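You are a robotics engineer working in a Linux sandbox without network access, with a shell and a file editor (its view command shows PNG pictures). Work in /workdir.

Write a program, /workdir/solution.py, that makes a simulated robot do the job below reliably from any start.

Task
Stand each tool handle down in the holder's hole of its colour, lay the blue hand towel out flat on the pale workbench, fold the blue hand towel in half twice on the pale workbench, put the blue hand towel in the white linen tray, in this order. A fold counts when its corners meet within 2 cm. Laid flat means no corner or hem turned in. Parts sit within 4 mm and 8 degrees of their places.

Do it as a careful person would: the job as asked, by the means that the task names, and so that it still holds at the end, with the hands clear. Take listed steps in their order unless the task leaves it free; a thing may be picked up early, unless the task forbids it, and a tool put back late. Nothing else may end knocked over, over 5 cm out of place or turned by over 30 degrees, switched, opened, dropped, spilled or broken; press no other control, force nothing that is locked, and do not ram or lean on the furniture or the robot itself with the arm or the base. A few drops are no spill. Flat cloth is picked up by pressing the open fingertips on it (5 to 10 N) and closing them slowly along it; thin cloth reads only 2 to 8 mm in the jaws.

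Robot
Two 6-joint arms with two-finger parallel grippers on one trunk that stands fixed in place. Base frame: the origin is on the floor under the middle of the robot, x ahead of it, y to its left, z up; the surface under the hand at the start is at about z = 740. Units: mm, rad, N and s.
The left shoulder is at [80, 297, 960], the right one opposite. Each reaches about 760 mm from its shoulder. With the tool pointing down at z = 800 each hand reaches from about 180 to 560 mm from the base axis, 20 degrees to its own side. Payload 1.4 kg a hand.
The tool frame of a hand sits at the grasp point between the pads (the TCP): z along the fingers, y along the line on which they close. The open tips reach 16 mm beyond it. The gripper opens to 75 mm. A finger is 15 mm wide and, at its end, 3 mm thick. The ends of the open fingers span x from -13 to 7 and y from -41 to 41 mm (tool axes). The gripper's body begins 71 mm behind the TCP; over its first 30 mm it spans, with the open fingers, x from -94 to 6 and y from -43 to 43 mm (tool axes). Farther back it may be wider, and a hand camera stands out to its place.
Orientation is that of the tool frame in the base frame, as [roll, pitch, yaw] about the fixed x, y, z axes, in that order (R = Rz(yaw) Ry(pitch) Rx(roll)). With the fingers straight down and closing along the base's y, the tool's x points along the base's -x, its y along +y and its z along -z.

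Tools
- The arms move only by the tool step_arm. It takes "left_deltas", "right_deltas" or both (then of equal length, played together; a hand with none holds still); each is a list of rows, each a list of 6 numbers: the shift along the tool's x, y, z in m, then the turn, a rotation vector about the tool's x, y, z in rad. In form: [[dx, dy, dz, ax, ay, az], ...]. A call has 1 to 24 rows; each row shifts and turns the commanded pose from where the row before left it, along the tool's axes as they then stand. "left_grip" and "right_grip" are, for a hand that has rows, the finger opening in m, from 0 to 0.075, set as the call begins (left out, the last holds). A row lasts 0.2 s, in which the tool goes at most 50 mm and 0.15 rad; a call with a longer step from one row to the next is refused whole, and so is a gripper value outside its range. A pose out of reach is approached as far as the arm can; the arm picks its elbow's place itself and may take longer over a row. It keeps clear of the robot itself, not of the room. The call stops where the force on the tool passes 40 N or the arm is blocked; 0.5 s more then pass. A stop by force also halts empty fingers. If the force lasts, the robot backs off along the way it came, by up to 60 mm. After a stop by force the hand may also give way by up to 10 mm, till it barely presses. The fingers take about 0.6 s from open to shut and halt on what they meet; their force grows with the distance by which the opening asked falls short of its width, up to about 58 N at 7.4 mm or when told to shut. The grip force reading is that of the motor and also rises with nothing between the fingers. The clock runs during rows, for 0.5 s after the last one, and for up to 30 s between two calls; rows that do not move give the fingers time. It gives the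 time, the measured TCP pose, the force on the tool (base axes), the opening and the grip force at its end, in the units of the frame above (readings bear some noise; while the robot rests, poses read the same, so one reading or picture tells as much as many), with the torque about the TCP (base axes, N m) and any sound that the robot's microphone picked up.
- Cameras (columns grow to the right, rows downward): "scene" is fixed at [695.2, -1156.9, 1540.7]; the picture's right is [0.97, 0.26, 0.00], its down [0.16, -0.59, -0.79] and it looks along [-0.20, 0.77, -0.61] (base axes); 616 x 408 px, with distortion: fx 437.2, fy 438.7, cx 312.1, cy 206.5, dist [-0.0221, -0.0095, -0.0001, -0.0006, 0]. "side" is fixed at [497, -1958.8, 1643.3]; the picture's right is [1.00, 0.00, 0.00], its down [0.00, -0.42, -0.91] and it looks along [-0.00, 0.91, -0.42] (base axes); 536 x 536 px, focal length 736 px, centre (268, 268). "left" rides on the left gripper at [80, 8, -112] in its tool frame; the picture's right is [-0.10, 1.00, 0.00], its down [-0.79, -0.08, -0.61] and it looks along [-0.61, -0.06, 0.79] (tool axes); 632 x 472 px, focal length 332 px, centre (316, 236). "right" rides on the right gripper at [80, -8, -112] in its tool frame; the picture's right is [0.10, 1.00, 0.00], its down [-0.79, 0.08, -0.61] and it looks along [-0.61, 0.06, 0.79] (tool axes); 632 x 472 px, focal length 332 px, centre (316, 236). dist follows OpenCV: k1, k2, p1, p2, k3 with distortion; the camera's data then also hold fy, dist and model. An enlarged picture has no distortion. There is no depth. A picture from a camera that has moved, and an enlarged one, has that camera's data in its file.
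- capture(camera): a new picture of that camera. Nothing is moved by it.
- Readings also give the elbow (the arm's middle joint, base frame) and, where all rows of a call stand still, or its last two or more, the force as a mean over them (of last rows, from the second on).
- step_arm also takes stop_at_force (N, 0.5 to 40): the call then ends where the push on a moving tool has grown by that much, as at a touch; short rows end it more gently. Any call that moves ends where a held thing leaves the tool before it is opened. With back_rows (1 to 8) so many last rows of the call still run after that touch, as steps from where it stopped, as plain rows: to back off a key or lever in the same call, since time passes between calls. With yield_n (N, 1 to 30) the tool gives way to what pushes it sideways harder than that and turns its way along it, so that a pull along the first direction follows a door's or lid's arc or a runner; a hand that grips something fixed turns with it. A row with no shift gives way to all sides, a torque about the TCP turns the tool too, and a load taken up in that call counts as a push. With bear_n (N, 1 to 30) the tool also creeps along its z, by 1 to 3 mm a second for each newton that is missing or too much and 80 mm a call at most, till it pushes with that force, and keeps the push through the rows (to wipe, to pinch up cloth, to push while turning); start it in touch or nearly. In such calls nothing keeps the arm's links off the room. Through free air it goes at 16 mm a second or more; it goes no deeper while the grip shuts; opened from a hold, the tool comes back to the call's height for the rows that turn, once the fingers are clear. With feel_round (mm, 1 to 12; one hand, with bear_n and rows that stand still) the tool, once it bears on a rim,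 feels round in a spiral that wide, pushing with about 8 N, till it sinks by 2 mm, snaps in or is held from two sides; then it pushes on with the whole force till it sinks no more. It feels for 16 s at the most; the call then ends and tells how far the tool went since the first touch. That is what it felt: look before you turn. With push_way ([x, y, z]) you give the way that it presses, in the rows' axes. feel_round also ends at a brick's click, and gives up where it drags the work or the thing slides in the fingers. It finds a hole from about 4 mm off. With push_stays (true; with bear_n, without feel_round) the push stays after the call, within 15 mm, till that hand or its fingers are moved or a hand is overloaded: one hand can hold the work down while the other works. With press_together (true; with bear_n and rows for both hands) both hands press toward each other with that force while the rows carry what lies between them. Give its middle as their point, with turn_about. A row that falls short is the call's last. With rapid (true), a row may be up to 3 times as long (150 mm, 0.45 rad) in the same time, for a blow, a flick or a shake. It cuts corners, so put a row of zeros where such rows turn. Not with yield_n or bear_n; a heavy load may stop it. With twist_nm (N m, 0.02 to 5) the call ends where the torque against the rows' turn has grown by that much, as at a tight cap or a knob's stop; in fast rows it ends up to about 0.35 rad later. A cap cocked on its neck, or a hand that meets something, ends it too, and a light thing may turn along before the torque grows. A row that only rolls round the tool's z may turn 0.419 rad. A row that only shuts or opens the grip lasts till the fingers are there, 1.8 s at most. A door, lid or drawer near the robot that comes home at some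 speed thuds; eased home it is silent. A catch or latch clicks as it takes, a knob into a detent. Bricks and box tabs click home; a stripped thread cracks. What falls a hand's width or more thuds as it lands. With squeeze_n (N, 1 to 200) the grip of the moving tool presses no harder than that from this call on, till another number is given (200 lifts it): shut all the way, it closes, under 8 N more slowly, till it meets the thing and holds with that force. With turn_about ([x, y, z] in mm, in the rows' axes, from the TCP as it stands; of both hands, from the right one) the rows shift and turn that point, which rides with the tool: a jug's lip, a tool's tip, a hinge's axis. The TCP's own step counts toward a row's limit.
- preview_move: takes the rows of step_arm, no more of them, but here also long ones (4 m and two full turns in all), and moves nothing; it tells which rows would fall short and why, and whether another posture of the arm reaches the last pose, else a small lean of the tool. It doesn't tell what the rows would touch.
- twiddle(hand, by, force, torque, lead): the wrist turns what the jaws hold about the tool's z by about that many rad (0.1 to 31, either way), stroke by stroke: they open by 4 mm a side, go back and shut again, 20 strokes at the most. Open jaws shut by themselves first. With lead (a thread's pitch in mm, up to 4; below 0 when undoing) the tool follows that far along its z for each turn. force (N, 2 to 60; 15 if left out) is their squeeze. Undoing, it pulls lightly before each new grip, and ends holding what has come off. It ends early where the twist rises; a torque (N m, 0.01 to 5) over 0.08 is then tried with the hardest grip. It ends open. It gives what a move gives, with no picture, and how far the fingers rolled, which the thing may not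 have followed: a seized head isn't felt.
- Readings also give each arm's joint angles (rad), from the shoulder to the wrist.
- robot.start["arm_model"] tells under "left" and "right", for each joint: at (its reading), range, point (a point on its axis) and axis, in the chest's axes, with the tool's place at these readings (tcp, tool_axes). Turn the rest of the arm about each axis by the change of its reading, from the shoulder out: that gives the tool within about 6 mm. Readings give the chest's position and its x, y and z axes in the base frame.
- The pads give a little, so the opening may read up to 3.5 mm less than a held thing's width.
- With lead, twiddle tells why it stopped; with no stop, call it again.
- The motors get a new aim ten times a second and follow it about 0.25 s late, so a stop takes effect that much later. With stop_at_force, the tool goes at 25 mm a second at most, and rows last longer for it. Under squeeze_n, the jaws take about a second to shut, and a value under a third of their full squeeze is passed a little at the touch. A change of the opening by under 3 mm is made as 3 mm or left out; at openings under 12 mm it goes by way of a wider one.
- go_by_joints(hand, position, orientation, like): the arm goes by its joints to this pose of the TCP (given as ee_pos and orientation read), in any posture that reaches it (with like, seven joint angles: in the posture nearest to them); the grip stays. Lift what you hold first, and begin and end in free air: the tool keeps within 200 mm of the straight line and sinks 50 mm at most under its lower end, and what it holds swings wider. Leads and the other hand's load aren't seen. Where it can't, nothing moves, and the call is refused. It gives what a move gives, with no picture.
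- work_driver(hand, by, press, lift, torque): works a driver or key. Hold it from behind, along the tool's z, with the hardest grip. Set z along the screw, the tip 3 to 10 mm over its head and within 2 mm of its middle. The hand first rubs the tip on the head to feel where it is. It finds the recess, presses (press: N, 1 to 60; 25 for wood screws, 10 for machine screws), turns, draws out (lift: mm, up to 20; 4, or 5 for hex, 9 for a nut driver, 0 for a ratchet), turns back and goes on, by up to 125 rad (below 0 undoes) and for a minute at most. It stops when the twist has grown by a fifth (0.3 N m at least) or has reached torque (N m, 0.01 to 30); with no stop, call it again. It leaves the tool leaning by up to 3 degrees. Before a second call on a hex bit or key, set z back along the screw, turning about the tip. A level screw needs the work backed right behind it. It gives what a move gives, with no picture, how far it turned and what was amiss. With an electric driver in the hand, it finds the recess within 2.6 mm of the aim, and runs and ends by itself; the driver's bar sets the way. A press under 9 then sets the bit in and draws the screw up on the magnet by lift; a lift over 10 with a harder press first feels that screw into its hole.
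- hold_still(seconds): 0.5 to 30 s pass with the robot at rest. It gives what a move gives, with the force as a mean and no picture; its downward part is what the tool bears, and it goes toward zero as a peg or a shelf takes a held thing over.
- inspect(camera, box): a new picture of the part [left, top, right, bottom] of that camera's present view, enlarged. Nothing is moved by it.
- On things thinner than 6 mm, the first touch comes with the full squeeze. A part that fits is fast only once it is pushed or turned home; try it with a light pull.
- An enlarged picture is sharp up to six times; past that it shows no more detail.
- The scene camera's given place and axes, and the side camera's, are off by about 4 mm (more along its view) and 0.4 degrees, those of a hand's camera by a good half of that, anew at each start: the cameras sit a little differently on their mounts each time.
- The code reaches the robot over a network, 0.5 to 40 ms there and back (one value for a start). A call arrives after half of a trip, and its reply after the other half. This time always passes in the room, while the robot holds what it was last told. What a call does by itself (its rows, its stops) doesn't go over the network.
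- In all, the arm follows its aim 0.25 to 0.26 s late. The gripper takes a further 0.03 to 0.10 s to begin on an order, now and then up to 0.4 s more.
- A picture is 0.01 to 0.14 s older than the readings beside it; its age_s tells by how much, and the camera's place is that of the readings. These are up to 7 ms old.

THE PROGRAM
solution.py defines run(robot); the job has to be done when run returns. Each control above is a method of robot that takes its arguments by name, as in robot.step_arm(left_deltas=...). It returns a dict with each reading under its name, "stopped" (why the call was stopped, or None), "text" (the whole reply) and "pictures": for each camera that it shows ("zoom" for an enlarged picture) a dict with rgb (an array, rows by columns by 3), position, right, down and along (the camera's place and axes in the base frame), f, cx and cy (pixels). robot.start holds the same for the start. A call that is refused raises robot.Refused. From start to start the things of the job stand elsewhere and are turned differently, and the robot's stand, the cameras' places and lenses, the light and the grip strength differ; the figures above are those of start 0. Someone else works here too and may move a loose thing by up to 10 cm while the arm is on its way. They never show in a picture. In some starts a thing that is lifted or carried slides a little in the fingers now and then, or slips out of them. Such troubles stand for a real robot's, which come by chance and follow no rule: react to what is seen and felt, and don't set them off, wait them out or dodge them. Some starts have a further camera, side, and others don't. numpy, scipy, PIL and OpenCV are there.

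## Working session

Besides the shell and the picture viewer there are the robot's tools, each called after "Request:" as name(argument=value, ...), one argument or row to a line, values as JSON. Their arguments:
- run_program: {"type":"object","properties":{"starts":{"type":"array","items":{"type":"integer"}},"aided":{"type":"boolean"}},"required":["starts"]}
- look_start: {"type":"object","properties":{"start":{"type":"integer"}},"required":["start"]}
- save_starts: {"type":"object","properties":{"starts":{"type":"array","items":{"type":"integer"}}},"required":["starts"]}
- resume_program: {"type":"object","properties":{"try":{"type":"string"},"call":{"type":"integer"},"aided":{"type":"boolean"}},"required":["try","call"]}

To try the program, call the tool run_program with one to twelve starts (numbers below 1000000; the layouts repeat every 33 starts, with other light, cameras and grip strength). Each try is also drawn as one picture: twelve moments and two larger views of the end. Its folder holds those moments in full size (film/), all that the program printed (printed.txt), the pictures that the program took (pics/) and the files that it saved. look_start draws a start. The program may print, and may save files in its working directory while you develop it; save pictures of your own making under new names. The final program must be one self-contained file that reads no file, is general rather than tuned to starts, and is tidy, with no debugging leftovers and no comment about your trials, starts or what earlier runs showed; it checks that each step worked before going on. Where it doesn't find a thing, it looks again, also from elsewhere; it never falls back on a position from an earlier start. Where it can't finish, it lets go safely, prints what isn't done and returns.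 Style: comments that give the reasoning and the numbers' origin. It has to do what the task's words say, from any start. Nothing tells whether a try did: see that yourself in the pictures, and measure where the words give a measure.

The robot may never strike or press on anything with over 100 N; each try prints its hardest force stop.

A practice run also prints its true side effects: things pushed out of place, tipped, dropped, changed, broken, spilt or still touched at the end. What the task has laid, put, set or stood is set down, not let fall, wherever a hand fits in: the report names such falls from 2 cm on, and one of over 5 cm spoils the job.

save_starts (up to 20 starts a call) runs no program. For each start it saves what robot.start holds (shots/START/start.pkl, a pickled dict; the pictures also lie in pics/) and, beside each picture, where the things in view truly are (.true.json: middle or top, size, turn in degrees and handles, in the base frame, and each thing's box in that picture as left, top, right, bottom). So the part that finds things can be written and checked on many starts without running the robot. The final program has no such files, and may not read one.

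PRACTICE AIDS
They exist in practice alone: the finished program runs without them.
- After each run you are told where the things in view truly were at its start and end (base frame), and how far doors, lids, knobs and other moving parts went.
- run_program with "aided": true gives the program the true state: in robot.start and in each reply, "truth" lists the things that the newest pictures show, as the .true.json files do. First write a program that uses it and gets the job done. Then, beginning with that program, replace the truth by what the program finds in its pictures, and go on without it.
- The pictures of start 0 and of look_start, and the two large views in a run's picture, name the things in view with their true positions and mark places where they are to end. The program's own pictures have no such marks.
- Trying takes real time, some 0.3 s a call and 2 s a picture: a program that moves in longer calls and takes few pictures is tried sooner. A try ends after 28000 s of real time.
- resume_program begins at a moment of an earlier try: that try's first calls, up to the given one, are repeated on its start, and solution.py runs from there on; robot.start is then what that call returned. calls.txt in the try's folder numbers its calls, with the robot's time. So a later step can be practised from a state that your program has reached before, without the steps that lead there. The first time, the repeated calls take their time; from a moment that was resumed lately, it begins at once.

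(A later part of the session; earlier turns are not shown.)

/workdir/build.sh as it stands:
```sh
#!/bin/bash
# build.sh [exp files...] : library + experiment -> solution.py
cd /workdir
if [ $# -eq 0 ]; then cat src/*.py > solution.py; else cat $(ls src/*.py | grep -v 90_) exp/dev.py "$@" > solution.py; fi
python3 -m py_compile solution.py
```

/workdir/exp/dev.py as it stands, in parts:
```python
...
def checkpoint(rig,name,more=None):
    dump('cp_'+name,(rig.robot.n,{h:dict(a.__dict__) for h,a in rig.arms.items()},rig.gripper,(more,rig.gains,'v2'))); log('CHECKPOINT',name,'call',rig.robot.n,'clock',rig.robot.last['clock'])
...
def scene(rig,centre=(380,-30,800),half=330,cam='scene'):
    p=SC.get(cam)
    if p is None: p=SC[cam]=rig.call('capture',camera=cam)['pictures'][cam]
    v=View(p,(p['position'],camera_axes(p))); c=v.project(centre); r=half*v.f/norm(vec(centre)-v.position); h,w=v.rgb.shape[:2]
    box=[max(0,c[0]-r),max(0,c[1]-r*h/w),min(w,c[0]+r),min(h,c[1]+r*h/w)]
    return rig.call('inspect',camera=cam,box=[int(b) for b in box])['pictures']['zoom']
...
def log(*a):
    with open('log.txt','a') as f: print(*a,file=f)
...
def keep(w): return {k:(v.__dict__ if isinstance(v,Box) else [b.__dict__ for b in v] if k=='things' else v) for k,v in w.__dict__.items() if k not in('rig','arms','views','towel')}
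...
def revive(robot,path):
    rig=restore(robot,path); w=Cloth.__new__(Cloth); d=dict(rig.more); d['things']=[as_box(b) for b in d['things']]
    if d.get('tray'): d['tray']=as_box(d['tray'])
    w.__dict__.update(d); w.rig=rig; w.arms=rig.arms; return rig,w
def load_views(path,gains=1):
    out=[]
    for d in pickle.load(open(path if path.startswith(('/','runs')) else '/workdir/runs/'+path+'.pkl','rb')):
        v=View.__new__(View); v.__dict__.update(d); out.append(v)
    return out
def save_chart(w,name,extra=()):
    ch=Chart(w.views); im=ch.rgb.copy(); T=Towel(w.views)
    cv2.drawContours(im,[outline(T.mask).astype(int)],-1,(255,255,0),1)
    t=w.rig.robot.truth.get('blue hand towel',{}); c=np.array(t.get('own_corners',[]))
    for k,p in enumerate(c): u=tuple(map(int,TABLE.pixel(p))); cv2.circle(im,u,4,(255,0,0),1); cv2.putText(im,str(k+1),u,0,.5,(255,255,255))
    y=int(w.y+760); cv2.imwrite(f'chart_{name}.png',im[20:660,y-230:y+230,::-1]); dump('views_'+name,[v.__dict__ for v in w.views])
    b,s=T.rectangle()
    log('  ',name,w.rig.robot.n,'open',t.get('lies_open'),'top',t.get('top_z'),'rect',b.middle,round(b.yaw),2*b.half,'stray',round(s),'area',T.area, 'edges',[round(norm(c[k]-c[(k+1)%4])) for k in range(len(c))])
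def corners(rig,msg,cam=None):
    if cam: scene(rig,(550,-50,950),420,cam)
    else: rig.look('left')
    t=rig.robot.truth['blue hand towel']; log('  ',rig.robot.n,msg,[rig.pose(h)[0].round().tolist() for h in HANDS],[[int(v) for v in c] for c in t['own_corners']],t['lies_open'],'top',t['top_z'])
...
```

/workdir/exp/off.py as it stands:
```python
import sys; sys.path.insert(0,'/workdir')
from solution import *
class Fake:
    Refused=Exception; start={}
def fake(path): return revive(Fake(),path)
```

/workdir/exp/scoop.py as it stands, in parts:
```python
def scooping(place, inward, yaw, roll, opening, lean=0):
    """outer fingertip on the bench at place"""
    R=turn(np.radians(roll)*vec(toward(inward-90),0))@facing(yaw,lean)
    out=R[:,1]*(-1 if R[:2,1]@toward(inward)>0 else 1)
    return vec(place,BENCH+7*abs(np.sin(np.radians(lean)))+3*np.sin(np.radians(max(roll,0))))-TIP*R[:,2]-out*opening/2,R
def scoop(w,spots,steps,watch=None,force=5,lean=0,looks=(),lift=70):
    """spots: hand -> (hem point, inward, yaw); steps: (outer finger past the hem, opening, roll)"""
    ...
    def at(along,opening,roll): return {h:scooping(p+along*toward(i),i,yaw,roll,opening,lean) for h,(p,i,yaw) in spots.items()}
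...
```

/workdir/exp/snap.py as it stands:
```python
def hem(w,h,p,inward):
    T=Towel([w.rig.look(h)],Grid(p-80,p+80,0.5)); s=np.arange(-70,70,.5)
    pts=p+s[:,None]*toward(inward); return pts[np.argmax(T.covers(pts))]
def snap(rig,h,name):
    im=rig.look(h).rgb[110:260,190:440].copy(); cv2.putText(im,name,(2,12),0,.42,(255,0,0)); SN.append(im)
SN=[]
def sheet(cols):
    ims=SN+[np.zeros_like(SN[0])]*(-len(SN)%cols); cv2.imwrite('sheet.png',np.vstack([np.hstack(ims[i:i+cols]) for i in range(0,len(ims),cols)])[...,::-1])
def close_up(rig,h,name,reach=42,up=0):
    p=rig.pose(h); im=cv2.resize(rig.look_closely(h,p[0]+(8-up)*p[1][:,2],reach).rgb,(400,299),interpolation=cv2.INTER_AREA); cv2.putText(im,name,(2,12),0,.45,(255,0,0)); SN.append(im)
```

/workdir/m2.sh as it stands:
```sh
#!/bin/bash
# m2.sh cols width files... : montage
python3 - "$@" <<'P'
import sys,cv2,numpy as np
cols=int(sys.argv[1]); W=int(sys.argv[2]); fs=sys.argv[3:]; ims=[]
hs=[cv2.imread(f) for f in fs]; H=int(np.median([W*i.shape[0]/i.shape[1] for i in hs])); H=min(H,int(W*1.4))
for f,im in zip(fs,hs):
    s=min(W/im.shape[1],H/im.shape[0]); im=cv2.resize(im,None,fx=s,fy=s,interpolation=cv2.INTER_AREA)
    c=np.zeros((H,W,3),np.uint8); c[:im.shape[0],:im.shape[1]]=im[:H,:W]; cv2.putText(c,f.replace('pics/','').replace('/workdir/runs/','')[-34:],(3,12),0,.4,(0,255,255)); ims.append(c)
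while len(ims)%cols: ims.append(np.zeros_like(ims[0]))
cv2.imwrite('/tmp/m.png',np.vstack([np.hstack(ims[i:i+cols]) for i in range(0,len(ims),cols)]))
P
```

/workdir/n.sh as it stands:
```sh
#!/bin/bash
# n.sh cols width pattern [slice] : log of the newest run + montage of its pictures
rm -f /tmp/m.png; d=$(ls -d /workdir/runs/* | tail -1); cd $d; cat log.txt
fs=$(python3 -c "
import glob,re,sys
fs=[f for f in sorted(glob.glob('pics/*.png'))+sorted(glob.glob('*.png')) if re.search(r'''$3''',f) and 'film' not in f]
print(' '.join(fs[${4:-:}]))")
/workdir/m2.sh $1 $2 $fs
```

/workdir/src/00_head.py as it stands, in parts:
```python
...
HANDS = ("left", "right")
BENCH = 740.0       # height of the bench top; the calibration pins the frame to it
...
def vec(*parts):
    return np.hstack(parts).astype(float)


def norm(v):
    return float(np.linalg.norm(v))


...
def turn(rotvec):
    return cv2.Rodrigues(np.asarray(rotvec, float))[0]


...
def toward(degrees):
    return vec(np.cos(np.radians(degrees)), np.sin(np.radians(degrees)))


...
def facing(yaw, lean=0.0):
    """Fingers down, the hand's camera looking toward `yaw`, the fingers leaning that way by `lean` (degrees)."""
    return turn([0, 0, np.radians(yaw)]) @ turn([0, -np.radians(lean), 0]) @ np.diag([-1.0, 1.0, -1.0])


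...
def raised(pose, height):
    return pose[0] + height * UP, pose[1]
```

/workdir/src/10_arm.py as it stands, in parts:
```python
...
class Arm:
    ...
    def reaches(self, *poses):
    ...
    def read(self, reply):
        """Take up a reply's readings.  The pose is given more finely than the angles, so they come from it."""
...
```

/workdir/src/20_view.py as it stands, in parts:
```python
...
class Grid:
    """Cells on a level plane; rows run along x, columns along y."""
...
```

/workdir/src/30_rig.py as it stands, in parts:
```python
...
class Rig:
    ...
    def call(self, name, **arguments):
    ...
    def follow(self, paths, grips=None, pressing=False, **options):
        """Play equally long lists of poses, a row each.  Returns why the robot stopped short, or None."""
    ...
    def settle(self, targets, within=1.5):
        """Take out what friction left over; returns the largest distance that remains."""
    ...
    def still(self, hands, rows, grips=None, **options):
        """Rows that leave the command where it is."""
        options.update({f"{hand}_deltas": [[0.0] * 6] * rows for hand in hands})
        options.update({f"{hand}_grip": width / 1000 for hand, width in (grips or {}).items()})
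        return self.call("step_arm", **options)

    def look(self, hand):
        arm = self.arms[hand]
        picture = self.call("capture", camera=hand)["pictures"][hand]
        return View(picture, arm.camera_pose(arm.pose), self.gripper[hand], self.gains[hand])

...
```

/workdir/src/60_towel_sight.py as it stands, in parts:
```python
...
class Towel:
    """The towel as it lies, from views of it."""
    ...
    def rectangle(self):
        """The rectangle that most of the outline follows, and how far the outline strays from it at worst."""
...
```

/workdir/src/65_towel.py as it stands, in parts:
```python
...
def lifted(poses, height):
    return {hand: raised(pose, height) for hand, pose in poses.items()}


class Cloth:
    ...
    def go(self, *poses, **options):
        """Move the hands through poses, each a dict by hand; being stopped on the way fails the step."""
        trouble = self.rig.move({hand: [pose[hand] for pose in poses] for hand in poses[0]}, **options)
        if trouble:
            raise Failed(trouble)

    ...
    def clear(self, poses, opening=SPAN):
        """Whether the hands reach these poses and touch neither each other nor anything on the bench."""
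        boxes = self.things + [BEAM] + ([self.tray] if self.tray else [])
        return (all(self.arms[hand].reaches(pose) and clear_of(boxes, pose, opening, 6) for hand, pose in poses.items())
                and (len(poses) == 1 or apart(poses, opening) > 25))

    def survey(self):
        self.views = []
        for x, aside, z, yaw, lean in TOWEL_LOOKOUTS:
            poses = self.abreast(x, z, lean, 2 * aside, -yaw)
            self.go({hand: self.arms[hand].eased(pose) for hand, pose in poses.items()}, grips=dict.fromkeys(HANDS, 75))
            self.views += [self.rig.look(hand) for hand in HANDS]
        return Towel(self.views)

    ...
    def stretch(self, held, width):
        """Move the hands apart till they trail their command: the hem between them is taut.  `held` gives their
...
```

View /workdir/start0/pics/000_scene.png

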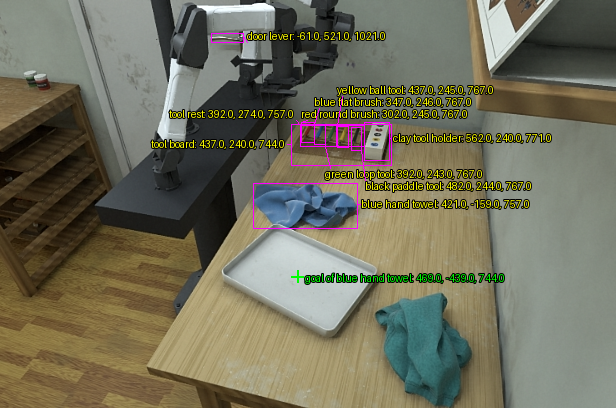

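```bash
cd /workdir; python3 - <<'P'
import json,glob,numpy as np
for s in range(33):
    T={}
    for f in glob.glob(f'shots/{s}/pics/*.true.json'):
        for t in json.load(open(f))['things']: T[t['name']]=t
    b=T['pale workbench']; tr=T['kit tray']; bo=T['tool board']; tw=T['blue hand towel']
    a=np.radians(tr['yaw']); ax=np.array([[np.cos(a),np.sin(a)],[-np.sin(a),np.cos(a)]]); c=np.array(tr['top'][:2])+(np.array([112.5,160])*[[1,1],[1,-1],[-1,-1],[-1,1]])@ax
    top=c[np.argmax(c[:,1])]; lim=bo['centre'][1]-105
    print(s,'edge',b['top'][0]-345,'by',b['top'][1],'board x',bo['centre'][0]-165,bo['centre'][0]+165,'lim',lim,'tray',tr['top'][:2],round(tr['yaw']+90),'topcorner',top.round(),'strip',round(lim-top[1]),'towel',tw['centre'][:2],[k for k in T if k not in('pale workbench','kit tray','tool board','blue hand towel','tool rest','door lever','clay tool holder') and 'tool' not in k and 'brush' not in k])
P
```

```text
0 edge 237.0 by -150.0 board x 272.0 602.0 lim 135.0 tray [469.0, -439.0] -19 topcorner [ 354. -281.] strip 416 towel [421.0, -159.0] []
1 edge 187.0 by -100.0 board x 222.0 552.0 lim 185.0 tray [396.0, -505.0] 3 topcorner [ 550. -384.] strip 569 towel [371.0, -108.0] []
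2 edge 187.0 by -150.0 board x 222.0 552.0 lim 135.0 tray [424.0, -437.0] -6 topcorner [ 277. -308.] strip 443 towel [371.0, -159.0] []
3 edge 187.0 by -100.0 board x 222.0 552.0 lim 185.0 tray [418.0, -390.0] 6 topcorner [ 565. -261.] strip 446 towel [371.0, -109.0] []
4 edge 187.0 by -100.0 board x 222.0 552.0 lim 185.0 tray [397.0, -487.0] 9 topcorner [ 537. -351.] strip 536 towel [371.0, -108.0] []
5 edge 187.0 by -100.0 board x 222.0 552.0 lim 185.0 tray [422.0, -388.0] 8 topcorner [ 565. -254.] strip 439 towel [371.0, -108.0] ['white linen tray']
6 edge 187.0 by -100.0 board x 222.0 552.0 lim 185.0 tray [437.0, -537.0] -7 topcorner [ 292. -406.] strip 591 towel [371.0, -108.0] []
7 edge 187.0 by -50.0 board x 222.0 552.0 lim 235.0 tray [376.0, -347.0] 0 topcorner [ 216. -234.] strip 470 towel [371.0, -58.0] []
8 edge 187.0 by -150.0 board x 222.0 552.0 lim 135.0 tray [407.0, -575.0] -14 topcorner [ 279. -427.] strip 562 towel [371.0, -158.0] []
9 edge 237.0 by -150.0 board x 272.0 602.0 lim 135.0 tray [426.0, -484.0] 7 topcorner [ 571. -353.] strip 488 towel [421.0, -159.0] []
10 edge 187.0 by -100.0 board x 222.0 552.0 lim 185.0 tray [428.0, -524.0] 8 topcorner [ 571. -390.] strip 575 towel [371.0, -108.0] []
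11 edge 187.0 by -50.0 board x 222.0 552.0 lim 235.0 tray [385.0, -486.0] -6 topcorner [ 238. -357.] strip 592 towel [371.0, -58.0] []
12 edge 187.0 by -100.0 board x 222.0 552.0 lim 185.0 tray [385.0, -413.0] -11 topcorner [ 249. -272.] strip 457 towel [371.0, -108.0] []
13 edge 187.0 by -100.0 board x 222.0 552.0 lim 185.0 tray [446.0, -397.0] -7 topcorner [ 301. -266.] strip 451 towel [371.0, -108.0] []
14 edge 187.0 by -100.0 board x 222.0 552.0 lim 185.0 tray [398.0, -502.0] -22 topcorner [ 292. -338.] strip 523 towel [371.0, -108.0] []
15 edge 237.0 by -150.0 board x 272.0 602.0 lim 135.0 tray [478.0, -478.0] -11 topcorner [ 342. -337.] strip 472 towel [421.0, -159.0] []
16 edge 187.0 by -100.0 board x 222.0 552.0 lim 185.0 tray [398.0, -540.0] -7 topcorner [ 253. -409.] strip 594 towel [371.0, -108.0] []
17 edge 187.0 by -100.0 board x 222.0 552.0 lim 185.0 tray [396.0, -436.0] -19 topcorner [ 281. -278.] strip 463 towel [371.0, -108.0] []
18 edge 187.0 by -100.0 board x 222.0 552.0 lim 185.0 tray [413.0, -481.0] 6 topcorner [ 560. -352.] strip 537 towel [371.0, -108.0] []
19 edge 187.0 by -100.0 board x 222.0 552.0 lim 185.0 tray [426.0, -477.0] -2 topcorner [ 270. -359.] strip 544 towel [371.0, -108.0] []
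20 edge 237.0 by -150.0 board x 272.0 602.0 lim 135.0 tray [438.0, -491.0] -16 topcorner [ 315. -339.] strip 474 towel [421.0, -158.0] []
21 edge 187.0 by -100.0 board x 222.0 552.0 lim 185.0 tray [397.0, -509.0] 17 topcorner [ 517. -355.] strip 540 towel [371.0, -108.0] []
22 edge 187.0 by -100.0 board x 222.0 552.0 lim 185.0 tray [412.0, -459.0] 20 topcorner [ 524. -299.] strip 484 towel [371.0, -108.0] []
23 edge 187.0 by -100.0 board x 222.0 552.0 lim 185.0 tray [413.0, -474.0] 5 topcorner [ 563. -348.] strip 533 towel [371.0, -108.0] []
24 edge 187.0 by -150.0 board x 222.0 552.0 lim 135.0 tray [400.0, -524.0] -5 topcorner [ 250. -398.] strip 533 towel [371.0, -158.0] []
25 edge 187.0 by -100.0 board x 222.0 552.0 lim 185.0 tray [404.0, -394.0] -23 topcorner [ 301. -228.] strip 413 towel [371.0, -109.0] []
26 edge 237.0 by -150.0 board x 272.0 602.0 lim 135.0 tray [413.0, -515.0] -2 topcorner [ 257. -397.] strip 532 towel [421.0, -159.0] []
27 edge 187.0 by -100.0 board x 222.0 552.0 lim 185.0 tray [391.0, -493.0] -10 topcorner [ 253. -354.] strip 539 towel [371.0, -108.0] []
28 edge 187.0 by -50.0 board x 222.0 552.0 lim 235.0 tray [429.0, -432.0] 1 topcorner [ 587. -317.] strip 552 towel [371.0, -58.0] []
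29 edge 187.0 by -100.0 board x 222.0 552.0 lim 185.0 tray [411.0, -423.0] 20 topcorner [ 523. -263.] strip 448 towel [371.0, -108.0] []
30 edge 187.0 by -100.0 board x 222.0 552.0 lim 185.0 tray [442.0, -454.0] -9 topcorner [ 302. -318.] strip 503 towel [371.0, -108.0] []
31 edge 187.0 by -100.0 board x 222.0 552.0 lim 185.0 tray [426.0, -499.0] 10 topcorner [ 564. -360.] strip 545 towel [371.0, -108.0] []
32 edge 187.0 by -100.0 board x 222.0 552.0 lim 185.0 tray [395.0, -464.0] -13 topcorner [ 264. -318.] strip 503 towel [371.0, -108.0] []
```

```bash
cd /workdir; ./build.sh exp/scoop.py exp/snap.py exp/flat.py exp/t33.py; cat > /tmp/r.py <<'P'
exec(open('/workdir/exp/off.py').read())
for cp in ('057_start198/cp_p3','057_start199/cp_p3'):
    rig,w=fake(cp); print(cp,w.edge,w.limit,w.y,w.tray.middle)
    def hp(h,x,y,z,pitch,lean,yaw=0):
        s=w.arms[h].side
        return vec(x,y,z),turn([0,0,np.radians(yaw)])@turn([0,-np.radians(pitch),0])@facing(-90*s,lean)
    for z in (1240,1200,1100,1000,900,800,765):
        print(z,end=': ')
        for pitch in (-20,0,30,60,75,90,105):
            out=[]
            for h in HANDS:
                xs=[x for x in range(150,820,10) if w.arms[h].reaches(hp(h,x,w.y+w.arms[h].side*130,z,pitch,8))]
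                out.append((min(xs),max(xs)) if xs else (0,0))
            print(pitch,(max(o[0] for o in out),[o[1] for o in out]),end=' ')
        print()
P
python3 /tmp/r.py
```

```text
057_start198/cp_p3 217.5 129.36047880922416 -68.63952119077584 [ 453.5 -448.6]
1240: -20 (0, [0, 0]) 0 (0, [0, 0]) 30 (0, [0, 0]) 60 (260, [500, 580]) 75 (220, [620, 670]) 90 (240, [690, 730]) 105 (390, [720, 750]) 
1200: -20 (0, [0, 0]) 0 (0, [0, 0]) 30 (0, [0, 0]) 60 (230, [570, 620]) 75 (210, [660, 700]) 90 (240, [710, 750]) 105 (390, [740, 770]) 
1100: -20 (0, [0, 0]) 0 (0, [0, 0]) 30 (190, [490, 550]) 60 (190, [660, 700]) 75 (200, [720, 760]) 90 (240, [760, 790]) 105 (460, [770, 800]) 
1000: -20 (150, [230, 0]) 0 (150, [400, 420]) 30 (150, [580, 620]) 60 (150, [720, 750]) 75 (170, [760, 790]) 90 (370, [780, 810]) 105 (640, [770, 800]) 
900: -20 (150, [380, 380]) 0 (150, [490, 520]) 30 (150, [630, 660]) 60 (150, [740, 770]) 75 (150, [770, 800]) 90 (550, [780, 810]) 105 (700, [760, 790]) 
800: -20 (150, [440, 460]) 0 (150, [530, 560]) 30 (150, [650, 680]) 60 (150, [750, 770]) 75 (150, [760, 790]) 90 (170, [760, 780]) 105 (710, [720, 750]) 
765: -20 (150, [450, 470]) 0 (150, [530, 560]) 30 (220, [660, 690]) 60 (150, [740, 770]) 75 (150, [760, 780]) 90 (160, [740, 770]) 105 (700, [700, 730]) 
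057_start199/cp_p3 180.0 187.33583391861242 -10.664166081387577 [ 397.9 -504.6]
1240: -20 (0, [0, 0]) 0 (0, [0, 0]) 30 (0, [0, 0]) 60 (260, [540, 570]) 75 (230, [640, 660]) 90 (230, [700, 730]) 105 (300, [730, 750]) 
1200: -20 (0, [0, 0]) 0 (0, [0, 0]) 30 (0, [0, 0]) 60 (230, [590, 620]) 75 (220, [680, 700]) 90 (230, [730, 750]) 105 (310, [750, 770]) 
1100: -20 (0, [0, 0]) 0 (0, [0, 0]) 30 (200, [510, 540]) 60 (190, [680, 700]) 75 (200, [740, 760]) 90 (230, [770, 790]) 105 (400, [780, 800]) 
1000: -20 (0, [0, 0]) 0 (150, [380, 420]) 30 (150, [600, 620]) 60 (150, [730, 750]) 75 (170, [770, 790]) 90 (290, [790, 810]) 105 (630, [780, 800]) 
900: -20 (150, [360, 390]) 0 (150, [500, 530]) 30 (150, [640, 660]) 60 (150, [750, 770]) 75 (150, [780, 800]) 90 (580, [790, 810]) 105 (690, [770, 790]) 
800: -20 (150, [440, 460]) 0 (150, [540, 560]) 30 (150, [660, 680]) 60 (150, [760, 780]) 75 (150, [770, 790]) 90 (150, [770, 780]) 105 (700, [730, 750]) 
765: -20 (150, [450, 470]) 0 (150, [540, 560]) 30 (150, [670, 690]) 60 (150, [750, 770]) 75 (150, [770, 780]) 90 (150, [750, 770]) 105 (700, [710, 730]) 
```

```bash
cd /workdir; cat > exp/hem.py <<'P'
def corner_near(w,h,p,half=90):
    T=Towel([w.rig.look(h)],Grid(p-half,p+half,0.5)); return min(T.corners,key=lambda c:norm(c.point-p))
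S={'left':1,'right':-1}
def hp(w,x,z,pitch,width,lean=8,y=None,yaw=0):
    Z=turn([0,0,np.radians(yaw)]); y=w.y if y is None else y
    return {h:(vec(x,y,z)+Z@vec(0,S[h]*width/2,0),Z@turn([0,-np.radians(pitch),0])@facing(-90*S[h],lean)) for h in HANDS}
def scoop_near(w,near,i,watch=None,lean=8,steps=[(-4,37,3.5),(2,25,3.5),(7.5,14,4),(14.5,0,4)],inset=17):
    side=toward(i+90)
    w.go({h:raised(scooping(near[h]-15*S[h]*side,i,i-90*S[h],0,40,lean),75) for h in HANDS},grips=dict.fromkeys(HANDS,75))
    cs={h:corner_near(w,h,near[h]) for h in HANDS}; log({h:(c.point,round(c.angle),round(c.flaw,1)) for h,c in cs.items()})
    spots={h:(hem(w,h,cs[h].point-inset*S[h]*side,i),i,i-90*S[h]) for h in HANDS}
    P=scoop(w,spots,steps,watch,8,lean,looks=(),lift=30)
    return norm(spots['left'][0]-spots['right'][0])
def hang_lay(w,width,release=(10,25)):
    rig=w.rig; at=lambda x,z,p:hp(w,x,z,p,width)
    w.go(at(300,900,5),at(340,1020,35),at(420,1150,65),at(480,1235,85),speed=150)
    width=w.stretch(lambda k:hp(w,480,1235,85,k),width)-2; log('width',width)
    far=max(x for x in range(600,760,5) if w.clear(at(x+5,1203,97),0))
    w.go(at(far-40,1225,95),at(far,1203,97),speed=110); rig.call('hold_still',seconds=2); corners(rig,'hang','scene'); checkpoint(rig,'hang',keep(w))
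    near=w.edge+35
    w.go(at(far-50,1180,95),at(far-110,1130,85),speed=110); corners(rig,'touch','scene')
    w.go(at(near+190,930,35),at(near+40,805,5),speed=130)
    P={h:at(near,BENCH+16+r,0)[h] for h,r in zip(HANDS,release)}
    w.go(P,speed=70); rig.settle(P,2); corners(rig,'down'); [close_up(rig,h,'down') for h in HANDS]; checkpoint(rig,'down',keep(w))
    rig.still(HANDS,4,grips=dict.fromkeys(HANDS,50)); corners(rig,'open'); [close_up(rig,h,'open') for h in HANDS]
    w.go(lifted(P,60),speed=80); corners(rig,'free'); [close_up(rig,h,'free',60,-60) for h in HANDS]
P
cat > exp/t35.py <<'P'
def main(robot):
    rig,w=revive(robot,'057_start198/cp_p3'); b=Towel(load_views('057_start198/views_3')).rectangle()[0]
    def watch(n): [close_up(rig,h,n+h) for h in HANDS]
    way,side=b.axes
    near={h:b.middle-b.half[0]*way+S[h]*b.half[1]*side for h in HANDS}
    width=scoop_near(w,near,b.yaw,lambda:watch('s')); log(width)
    hang_lay(w,width); sheet(4)
    T=w.survey(); save_chart(w,'a'); checkpoint(rig,'a',keep(w))
P
./build.sh exp/scoop.py exp/snap.py exp/flat.py exp/hem.py exp/t35.py; cat > /tmp/r.py <<'P'
exec(open('/workdir/exp/off.py').read())
rig,w=fake('057_start198/cp_p3'); at=lambda x,z,p:hp(w,x,z,p,260)
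far=max(x for x in range(600,760,5) if w.clear(at(x+5,1203,97),0)); near=w.edge+35; print(far,near)
for a in [(300,900,5),(340,1020,35),(420,1150,65),(480,1235,85),(far-40,1225,95),(far,1203,97),(far-50,1180,95),(far-110,1130,85),(near+190,930,35),(near+40,805,5),(near,766,0)]: print(a,w.clear(at(*a),0))
P
python3 /tmp/r.py
```

```text
725 252.5
(300, 900, 5) True
(340, 1020, 35) True
(420, 1150, 65) True
(480, 1235, 85) True
(685, 1225, 95) True
(725, 1203, 97) True
(675, 1180, 95) True
(615, 1130, 85) True
(np.float64(442.5), 930, 35) True
(np.float64(292.5), 805, 5) True
(np.float64(252.5), 766, 0) True
```

Request:
resume_program(
  try="057_start198",
  call=162,
  aided=true,
)

```text
start 198: the program ran to its end; ended at 299 s after 57 calls; force stops 0; side effects: none; picture: runs/059_start198/film.png
truly, at the start (base frame, mm): clay tool holder middle [562.0, 240.0, 771.0], turned -90.0 degrees; red round brush middle [302.0, 245.0, 767.0], turned 135.0 degrees; blue flat brush middle [347.0, 246.0, 767.0], turned 135.0 degrees; green loop tool middle [392.0, 243.0, 767.0], turned 134.0 degrees; yellow ball tool middle [437.0, 245.0, 767.0], turned 139.0 degrees; black paddle tool middle [482.0, 244.0, 767.0], turned 137.0 degrees; blue hand towel middle [421.0, -159.0, 757.0], its own corners [[488.0, -135.0, 741.0], [516.0, -221.0, 789.0], [389.0, -273.0, 741.0], [226.0, -81.0, 734.0]], 35% lying open; pale workbench top [582.0, -150.0, 740.0], turned -90.0 degrees; kit tray top [469.0, -439.0, 744.0], turned -109.0 degrees; tool rest middle [392.0, 274.0, 757.0], turned -90.0 degrees; tool board middle [437.0, 240.0, 744.0], turned -90.0 degrees
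truly, at the end (base frame, mm): clay tool holder middle [562.0, 240.0, 771.0], turned -90.0 degrees; red round brush middle [302.0, 245.0, 767.0], turned 135.0 degrees; blue flat brush middle [347.0, 246.0, 767.0], turned 135.0 degrees; green loop tool middle [392.0, 243.0, 767.0], turned 134.0 degrees; yellow ball tool middle [437.0, 245.0, 767.0], turned 139.0 degrees; black paddle tool middle [482.0, 244.0, 767.0], turned 137.0 degrees; blue hand towel middle [475.0, -53.0, 742.0], its own corners [[674.0, 98.0, 741.0], [688.0, -191.0, 741.0], [247.0, -199.0, 741.0], [255.0, 87.0, 741.0]], 95% lying open; pale workbench top [582.0, -150.0, 740.0], turned -90.0 degrees; kit tray top [469.0, -439.0, 744.0], turned -109.0 degrees; tool board middle [437.0, 240.0, 744.0], turned -90.0 degrees; tool rest middle [392.0, 274.0, 757.0], turned -90.0 degrees; white linen tray middle [469.0, -439.0, 755.0], turned -109.0 degrees
```

```bash
cd /workdir; ./n.sh 3 420 'zoom.*|chart' 2:4 ; d=$(ls -d runs/* | tail -1); ls $d $d/pics | head -60; ./m2.sh 3 450 $(ls $d/pics/*zoom*.png | sed -n 3,4p) $d/chart_a.png; cp $d/sheet.png /tmp/s.png
```

```text
{'left': (array([260. ,  61.1]), 93, np.float64(0.9)), 'right': (array([ 266.6, -220.1]), 86, np.float64(0.4))}
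  at [array([-0.3,  0.3,  1.4]), array([-2.6, -1.1,  4. ])]
   (2, 25, 3.5) [(array([ 3.1, -0.4,  1.4]), 25.0, array([-3.3,  2. , 11.1])), (array([-5.2, -2.1,  3.6]), 24.3, array([-4.2, -1.2, 12.2]))]
   (7.5, 14, 4) [(array([ 5.7, -3.1,  2.2]), 12.6, array([ 0.4, -1.6, 11.6])), (array([-0.7, -0.8,  4.1]), 14.2, array([-3.8, -1.8, 11. ]))]
   (14.5, 0, 4) [(array([ 8.1, -4.5,  3.2]), 4.5, array([ 0.5, -1. , 10.3])), (array([6.1, 1.6, 4.5]), 1.9, array([-3.1, -2.4, 12. ]))]
  held [1.9, 1.9] [array([-6.2,  1.9, 41.7]), array([-2.1,  4.4, 46.4])]
246.98515033560918
width 251.58514106628127
   190 hang [[725.0, 58.0, 1208.0], [728.0, -199.0, 1204.0]] [[740, 69, 766], [759, -219, 792], [761, -196, 1204], [744, 68, 1195]] 0.08 top 1209.0
CHECKPOINT hang call 190 clock 276.1
   193 touch [[619.0, 62.0, 1121.0], [620.0, -196.0, 1138.0]] [[654, 88, 741], [709, -189, 754], [654, -194, 1133], [640, 69, 1107]] 0.18 top 1136.0
   200 down [[252.0, 56.0, 764.0], [252.0, -194.0, 781.0]] [[674, 98, 741], [688, -191, 741], [267, -197, 759], [256, 66, 741]] 0.92 top 772.0
CHECKPOINT down call 202 clock 289.8
   204 open [[248.0, 61.0, 765.0], [249.0, -199.0, 780.0]] [[674, 98, 741], [688, -191, 741], [247, -199, 741], [264, 86, 741]] 0.95 top 759.0
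   208 free [[250.0, 63.0, 823.0], [253.0, -195.0, 840.0]] [[674, 98, 741], [688, -191, 741], [247, -199, 741], [255, 87, 741]] 0.95 top 758.0
   a 219 open 0.95 top 758.0 rect [461.9 -60.9] 0 [463.4 291.7] stray 15 area 135007.0 edges [289, 441, 286, 419]
CHECKPOINT a call 219 clock 299.3
runs/059_start198:
calls.txt
chart_a.png
cp_a.pkl
cp_down.pkl
cp_hang.pkl
film
film.png
log.txt
pics
printed.txt
sheet.png
solution.py
views_a.pkl

runs/059_start198/pics:
192_right.json
192_right.png
194_left.json
194_left.png
195_right.json
195_right.png
196_left.json
196_left.png
197_right.json
197_right.png
211_zoom.json
211_zoom.png
212_zoom.json
212_zoom.png
221_scene.json
221_scene.png
222_zoom.json
222_zoom.png
225_zoom.json
225_zoom.png
232_left.json
232_left.png
233_zoom.json
233_zoom.png
234_zoom.json
234_zoom.png
237_left.json
237_left.png
238_zoom.json
238_zoom.png
239_zoom.json
239_zoom.png
241_left.json
241_left.png
242_zoom.json
242_zoom.png
243_zoom.json
243_zoom.png
245_left.json
245_left.png
246_right.json
246_right.png
248_left.json
248_left.png
```

```bash
cd /workdir/runs/059_start198; ../../m2.sh 3 500 pics/222_zoom.png pics/225_zoom.png chart_a.png; python3 -c "
import cv2,numpy as np
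a=cv2.imread('/tmp/m.png'); b=cv2.imread('sheet.png'); b=cv2.resize(b,(1500,int(b.shape[0]*1500/b.shape[1])),interpolation=cv2.INTER_AREA); cv2.imwrite('/tmp/m.png',np.vstack([a,b]))"
```

```text
(no output)
```

View /tmp/m.png

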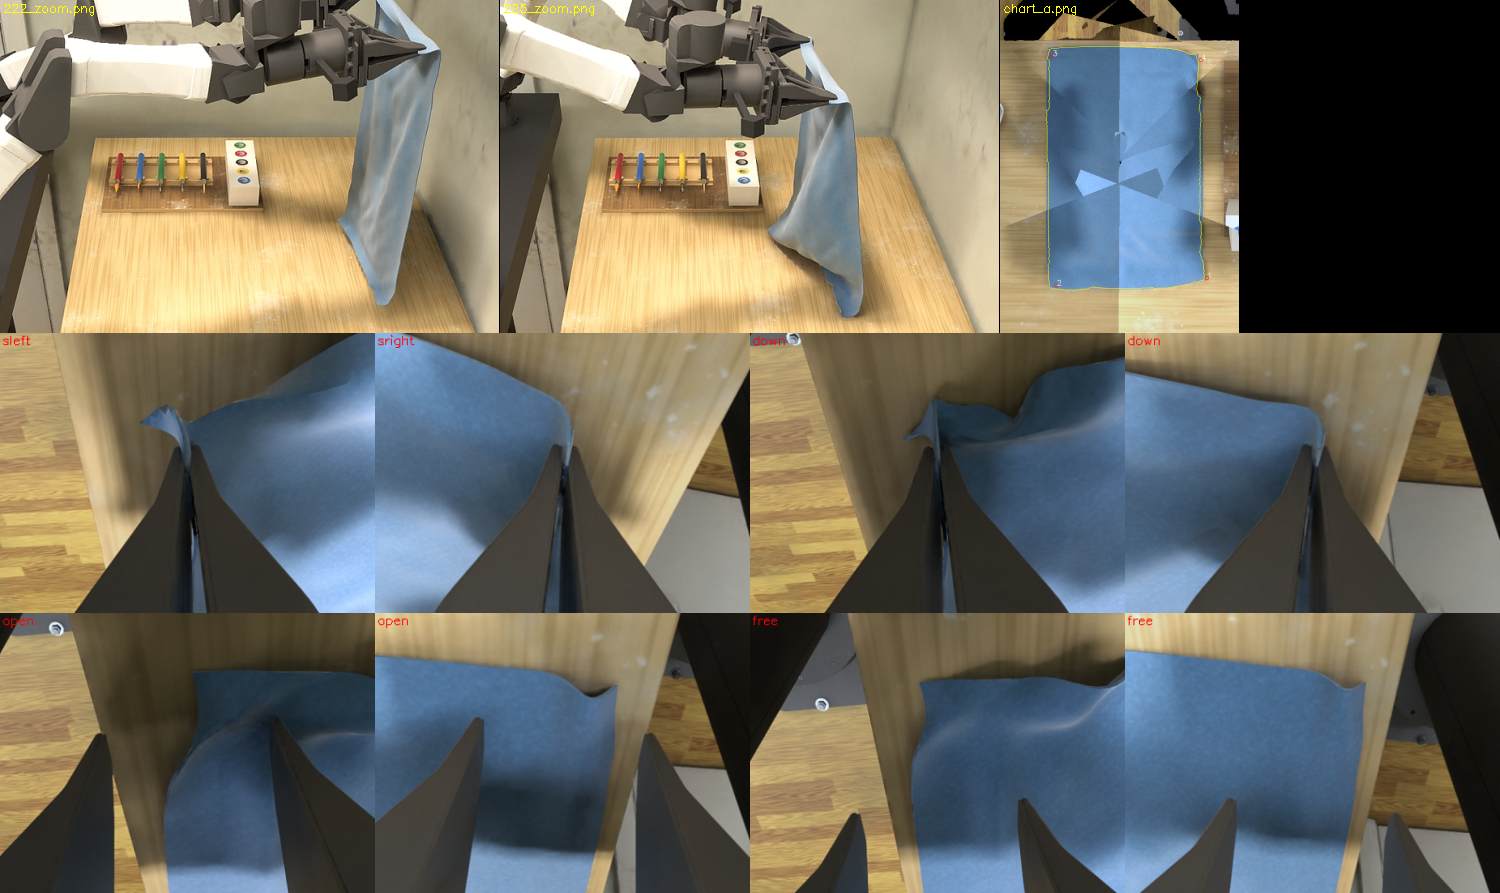

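```bash
cd /workdir; cat > exp/t36.py <<'P'
def main(robot):
    rig,w=revive(robot,'059_start198/cp_hang'); at=lambda x,z,p:hp(w,x,z,p,250)
    def see(n): 
        scene(rig,(760,-70,790),170); t=rig.robot.truth['blue hand towel']; log(n,rig.robot.last['clock'],t['own_corners'])
    see('a'); rig.call('hold_still',seconds=10); see('b')
    w.go(at(500,1240,85),speed=100); rig.call('hold_still',seconds=3); scene(rig,(530,-70,830),170); log(rig.robot.truth['blue hand towel']['own_corners'])
    for k in range(2):
        rig.follow({h:[p[h] for p in (at(560,1240,85),at(440,1240,85),at(560,1240,85),at(500,1240,85))] for h in HANDS},rapid=True)
    rig.call('hold_still',seconds=4); scene(rig,(530,-70,830),170); log(rig.robot.truth['blue hand towel']['own_corners'])
P
./build.sh exp/scoop.py exp/snap.py exp/flat.py exp/hem.py exp/t36.py
```

```text
(no output)
```

Request:
resume_program(
  try="059_start198",
  call=190,
  aided=true,
)

```text
start 198: the program ran to its end; ended at 303 s after 12 calls; force stops 0; side effects: kit towel is still touched; picture: runs/060_start198/film.png
truly, at the start (base frame, mm): clay tool holder middle [562.0, 240.0, 771.0], turned -90.0 degrees; red round brush middle [302.0, 245.0, 767.0], turned 135.0 degrees; blue flat brush middle [347.0, 246.0, 767.0], turned 135.0 degrees; green loop tool middle [392.0, 243.0, 767.0], turned 134.0 degrees; yellow ball tool middle [437.0, 245.0, 767.0], turned 139.0 degrees; black paddle tool middle [482.0, 244.0, 767.0], turned 137.0 degrees; blue hand towel middle [421.0, -159.0, 757.0], its own corners [[488.0, -135.0, 741.0], [516.0, -221.0, 789.0], [389.0, -273.0, 741.0], [226.0, -81.0, 734.0]], 35% lying open; pale workbench top [582.0, -150.0, 740.0], turned -90.0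 degrees; kit tray top [469.0, -439.0, 744.0], turned -109.0 degrees; tool rest middle [392.0, 274.0, 757.0], turned -90.0 degrees; tool board middle [437.0, 240.0, 744.0], turned -90.0 degrees
truly, at the end (base frame, mm): clay tool holder middle [562.0, 240.0, 771.0], turned -90.0 degrees; red round brush middle [302.0, 245.0, 767.0], turned 135.0 degrees; blue flat brush middle [347.0, 246.0, 767.0], turned 135.0 degrees; green loop tool middle [392.0, 243.0, 767.0], turned 134.0 degrees; yellow ball tool middle [437.0, 245.0, 767.0], turned 139.0 degrees; black paddle tool middle [482.0, 244.0, 767.0], turned 137.0 degrees; blue hand towel middle [533.0, -67.0, 1025.0], its own corners [[513.0, 72.0, 791.0], [534.0, -218.0, 811.0], [528.0, -201.0, 1228.0], [516.0, 62.0, 1223.0]], 7% lying open; pale workbench top [582.0, -150.0, 740.0], turned -90.0 degrees; kit tray top [469.0, -439.0, 744.0], turned -109.0 degrees
```

```bash
cd /workdir; ./n.sh 2 616 'zoom'
```

```text
a 276.1 [[740.0, 69.0, 766.0], [759.0, -219.0, 792.0], [761.0, -196.0, 1204.0], [744.0, 68.0, 1195.0]]
b 286.6 [[741.0, 68.0, 766.0], [759.0, -219.0, 793.0], [761.0, -195.0, 1205.0], [744.0, 68.0, 1195.0]]
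[[525.0, 57.0, 794.0], [531.0, -230.0, 828.0], [534.0, -198.0, 1240.0], [528.0, 65.0, 1226.0]]
[[513.0, 72.0, 791.0], [534.0, -218.0, 811.0], [528.0, -201.0, 1228.0], [516.0, 62.0, 1223.0]]
```

View /tmp/m.png

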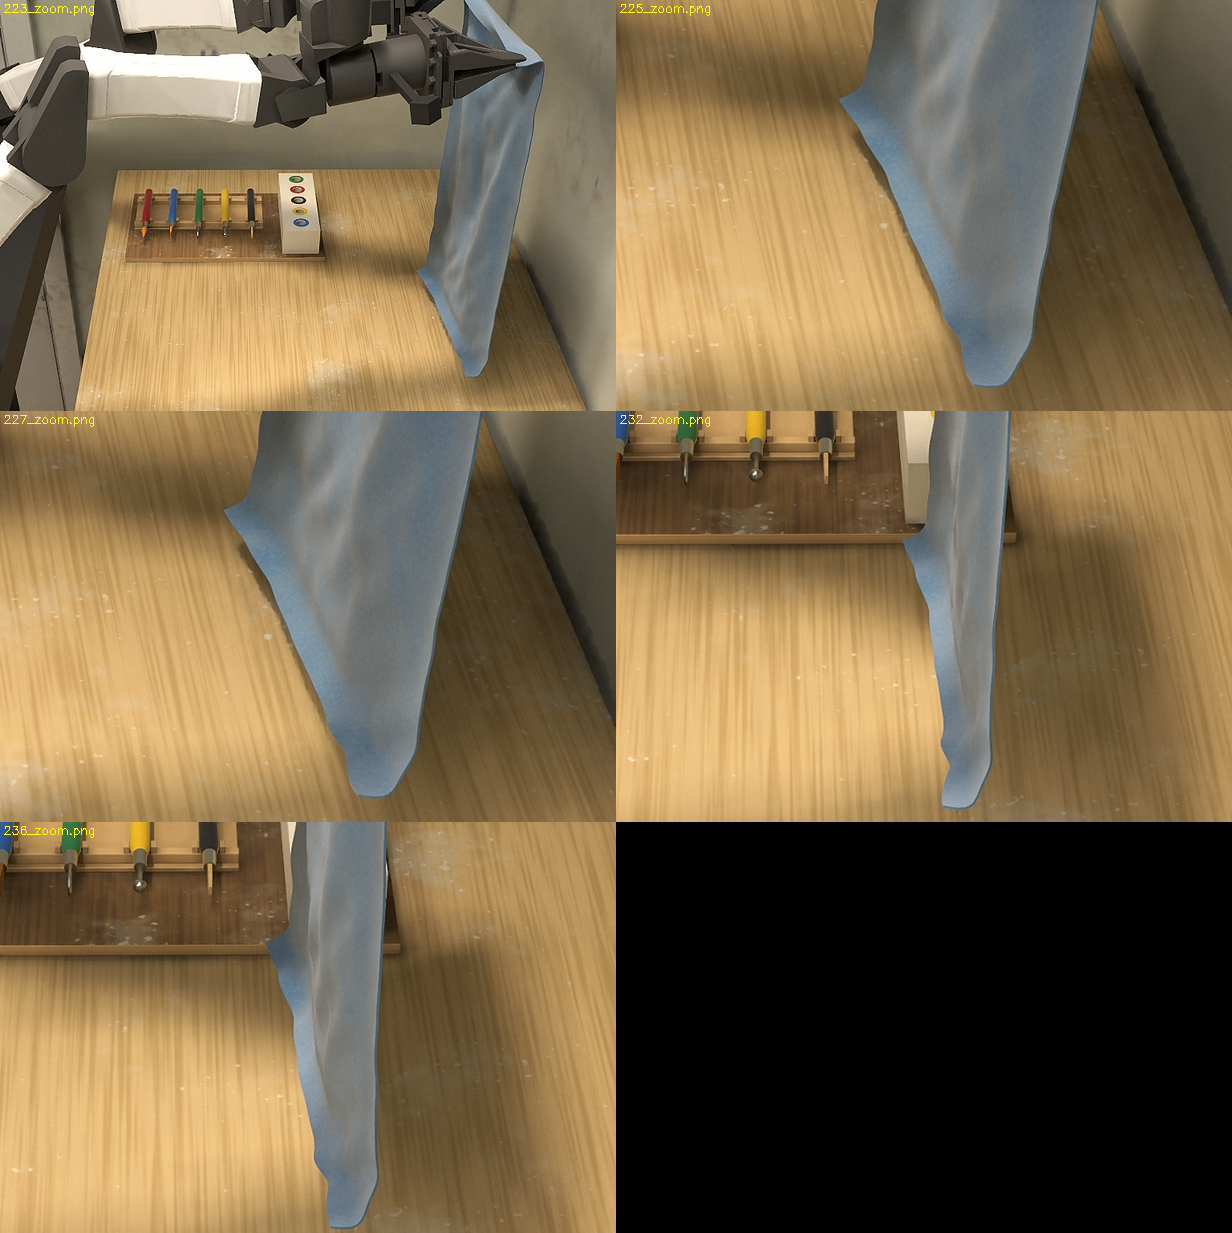

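```bash
cd /workdir; ./m2.sh 3 460 runs/057_start198/chart_0.png runs/057_start199/chart_0.png runs/057_start199/chart_1.png; head -20 runs/057_start198/log.txt; head -12 runs/057_start199/log.txt; head -8 runs/057_start203/log.txt
```

```text
CHECKPOINT cal call 24 clock 21.4
   0 33 open 0.35 top 802.0 rect [ 374.8 -162.7] 5 [294.3 188.3] stray 61 area 48442.0 edges [102, 145, 252, 268]
CHECKPOINT p0 call 33 clock 46.8
   held ['left', 'right'] [2.4, 2.9]
   1 76 open 0.95 top 756.0 rect [479.2 -63.8] 5 [462.2 288.3] stray 22 area 132692.0 edges [258, 423, 282, 466]
CHECKPOINT p1 call 76 clock 112.8
   held ['left', 'right'] [1.8, 2.9]
   2 120 open 0.91 top 762.0 rect [485.5 -61.1] 3 [450.5 286.8] stray 24 area 127945.0 edges [272, 466, 272, 382]
CHECKPOINT p2 call 120 clock 179.2
   held ['left', 'right'] [2.1, 2.7]
   3 162 open 0.94 top 755.0 rect [486.9 -54.4] 5 [453.3 291.7] stray 17 area 132169.0 edges [290, 429, 284, 430]
CHECKPOINT p3 call 162 clock 243.3
[[699.0, 122.0, 741.0], [709.0, -168.0, 742.0], [283.0, -216.0, 743.0], [272.0, 68.0, 741.0]] 217.5 129.36047880922416
CHECKPOINT cal call 24 clock 22.0
   0 33 open 0.35 top 802.0 rect [ 336.8 -101.7] -11 [309.  149.6] stray 55 area 47903.0 edges [102, 145, 252, 268]
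CHECKPOINT p0 call 33 clock 48.1
   held ['left', 'right'] [2.1, 3.3]
   1 75 open 0.93 top 772.0 rect [476.4  -0.9] 0 [451.1 284.9] stray 22 area 127746.0 edges [282, 449, 279, 389]
CHECKPOINT p1 call 75 clock 116.2
   held ['right'] [0.0, 2.4]
   2 102 open 0.92 top 767.0 rect [472.4  -4.2] 3 [451.6 284.7] stray 21 area 126837.0 edges [285, 443, 259, 409]
CHECKPOINT p2 call 102 clock 151.6
   held ['right'] [0.0, 3.0]
   3 127 open 0.93 top 762.0 rect [469.6  -5.6] 3 [455.7 284.4] stray 18 area 127977.0 edges [287, 443, 259, 422]
CHECKPOINT p3 call 127 clock 184.5
CHECKPOINT cal call 24 clock 21.3
   0 33 open 0.35 top 802.0 rect [ 340.5 -109.7] 5 [294.  187.1] stray 59 area 48038.0 edges [102, 145, 252, 268]
CHECKPOINT p0 call 33 clock 47.4
   held ['left', 'right'] [2.3, 2.3]
   1 71 open 0.96 top 763.0 rect [489.  -12.6] 2 [462.5 289.3] stray 12 area 133771.0 edges [246, 446, 286, 429]
CHECKPOINT p1 call 71 clock 109.6
[[688.0, 115.0, 741.0], [705.0, -130.0, 741.0], [260.0, -161.0, 741.0], [260.0, 124.0, 763.0]] 186.0 182.342942925413
```

View /tmp/m.png

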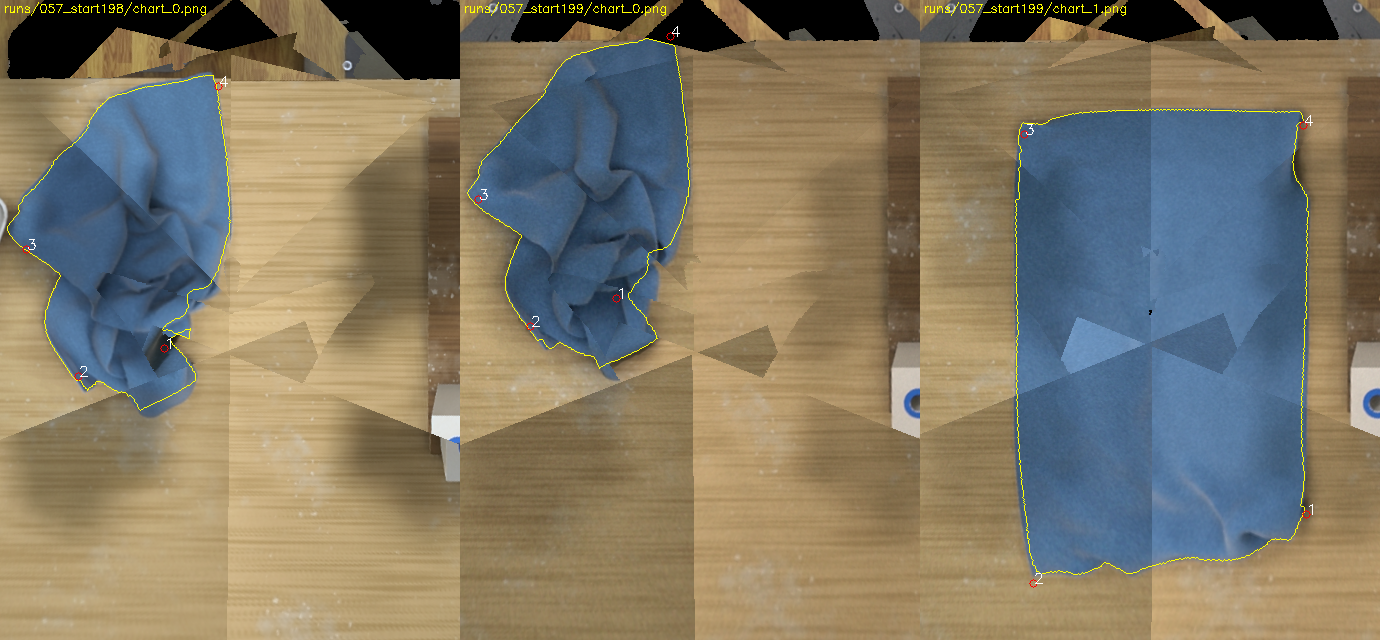

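```bash
cd /workdir; cat > exp/t36.py <<'P'
def main(robot):
    rig,w=revive(robot,'059_start198/cp_hang'); at=lambda x,z,p:hp(w,x,z,p,250)
    def see(n,x,z=780): 
        scene(rig,(x,-70,z),150); t=rig.robot.truth['blue hand towel']; log(n,rig.robot.last['clock'],t['own_corners'])
    w.go(at(380,1235,80),speed=100); rig.call('hold_still',seconds=2); see('hang',400,820)
    w.go(at(430,1170,80),at(600,1040,70),speed=100); see('trail',480)
    rig.call('hold_still',seconds=8); see('trail2',480)
    w.go(at(560,1130,75),at(500,1235,85),speed=100); rig.call('hold_still',seconds=2); see('again',520,820)
P
./build.sh exp/scoop.py exp/snap.py exp/flat.py exp/hem.py exp/t36.py
```

```text
(no output)
```

Request:
resume_program(
  try="059_start198",
  call=190,
  aided=true,
)

```text
start 198: the program ran to its end; ended at 304 s after 12 calls; force stops 0; side effects: kit towel is still touched; picture: runs/061_start198/film.png
truly, at the start (base frame, mm): clay tool holder middle [562.0, 240.0, 771.0], turned -90.0 degrees; red round brush middle [302.0, 245.0, 767.0], turned 135.0 degrees; blue flat brush middle [347.0, 246.0, 767.0], turned 135.0 degrees; green loop tool middle [392.0, 243.0, 767.0], turned 134.0 degrees; yellow ball tool middle [437.0, 245.0, 767.0], turned 139.0 degrees; black paddle tool middle [482.0, 244.0, 767.0], turned 137.0 degrees; blue hand towel middle [421.0, -159.0, 757.0], its own corners [[488.0, -135.0, 741.0], [516.0, -221.0, 789.0], [389.0, -273.0, 741.0], [226.0, -81.0, 734.0]], 35% lying open; pale workbench top [582.0, -150.0, 740.0], turned -90.0 degrees; kit tray top [469.0, -439.0, 744.0], turned -109.0 degrees; tool rest middle [392.0, 274.0, 757.0], turned -90.0 degrees; tool board middle [437.0, 240.0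, 744.0], turned -90.0 degrees
truly, at the end (base frame, mm): clay tool holder middle [562.0, 240.0, 771.0], turned -90.0 degrees; red round brush middle [302.0, 245.0, 767.0], turned 135.0 degrees; blue flat brush middle [347.0, 246.0, 767.0], turned 135.0 degrees; green loop tool middle [392.0, 243.0, 767.0], turned 134.0 degrees; yellow ball tool middle [437.0, 245.0, 767.0], turned 139.0 degrees; black paddle tool middle [482.0, 244.0, 767.0], turned 137.0 degrees; blue hand towel middle [542.0, -68.0, 1021.0], its own corners [[524.0, 62.0, 782.0], [534.0, -226.0, 814.0], [535.0, -195.0, 1228.0], [521.0, 70.0, 1214.0]], 8% lying open; pale workbench top [582.0, -150.0, 740.0], turned -90.0 degrees; kit tray top [469.0, -439.0, 744.0], turned -109.0 degrees
```

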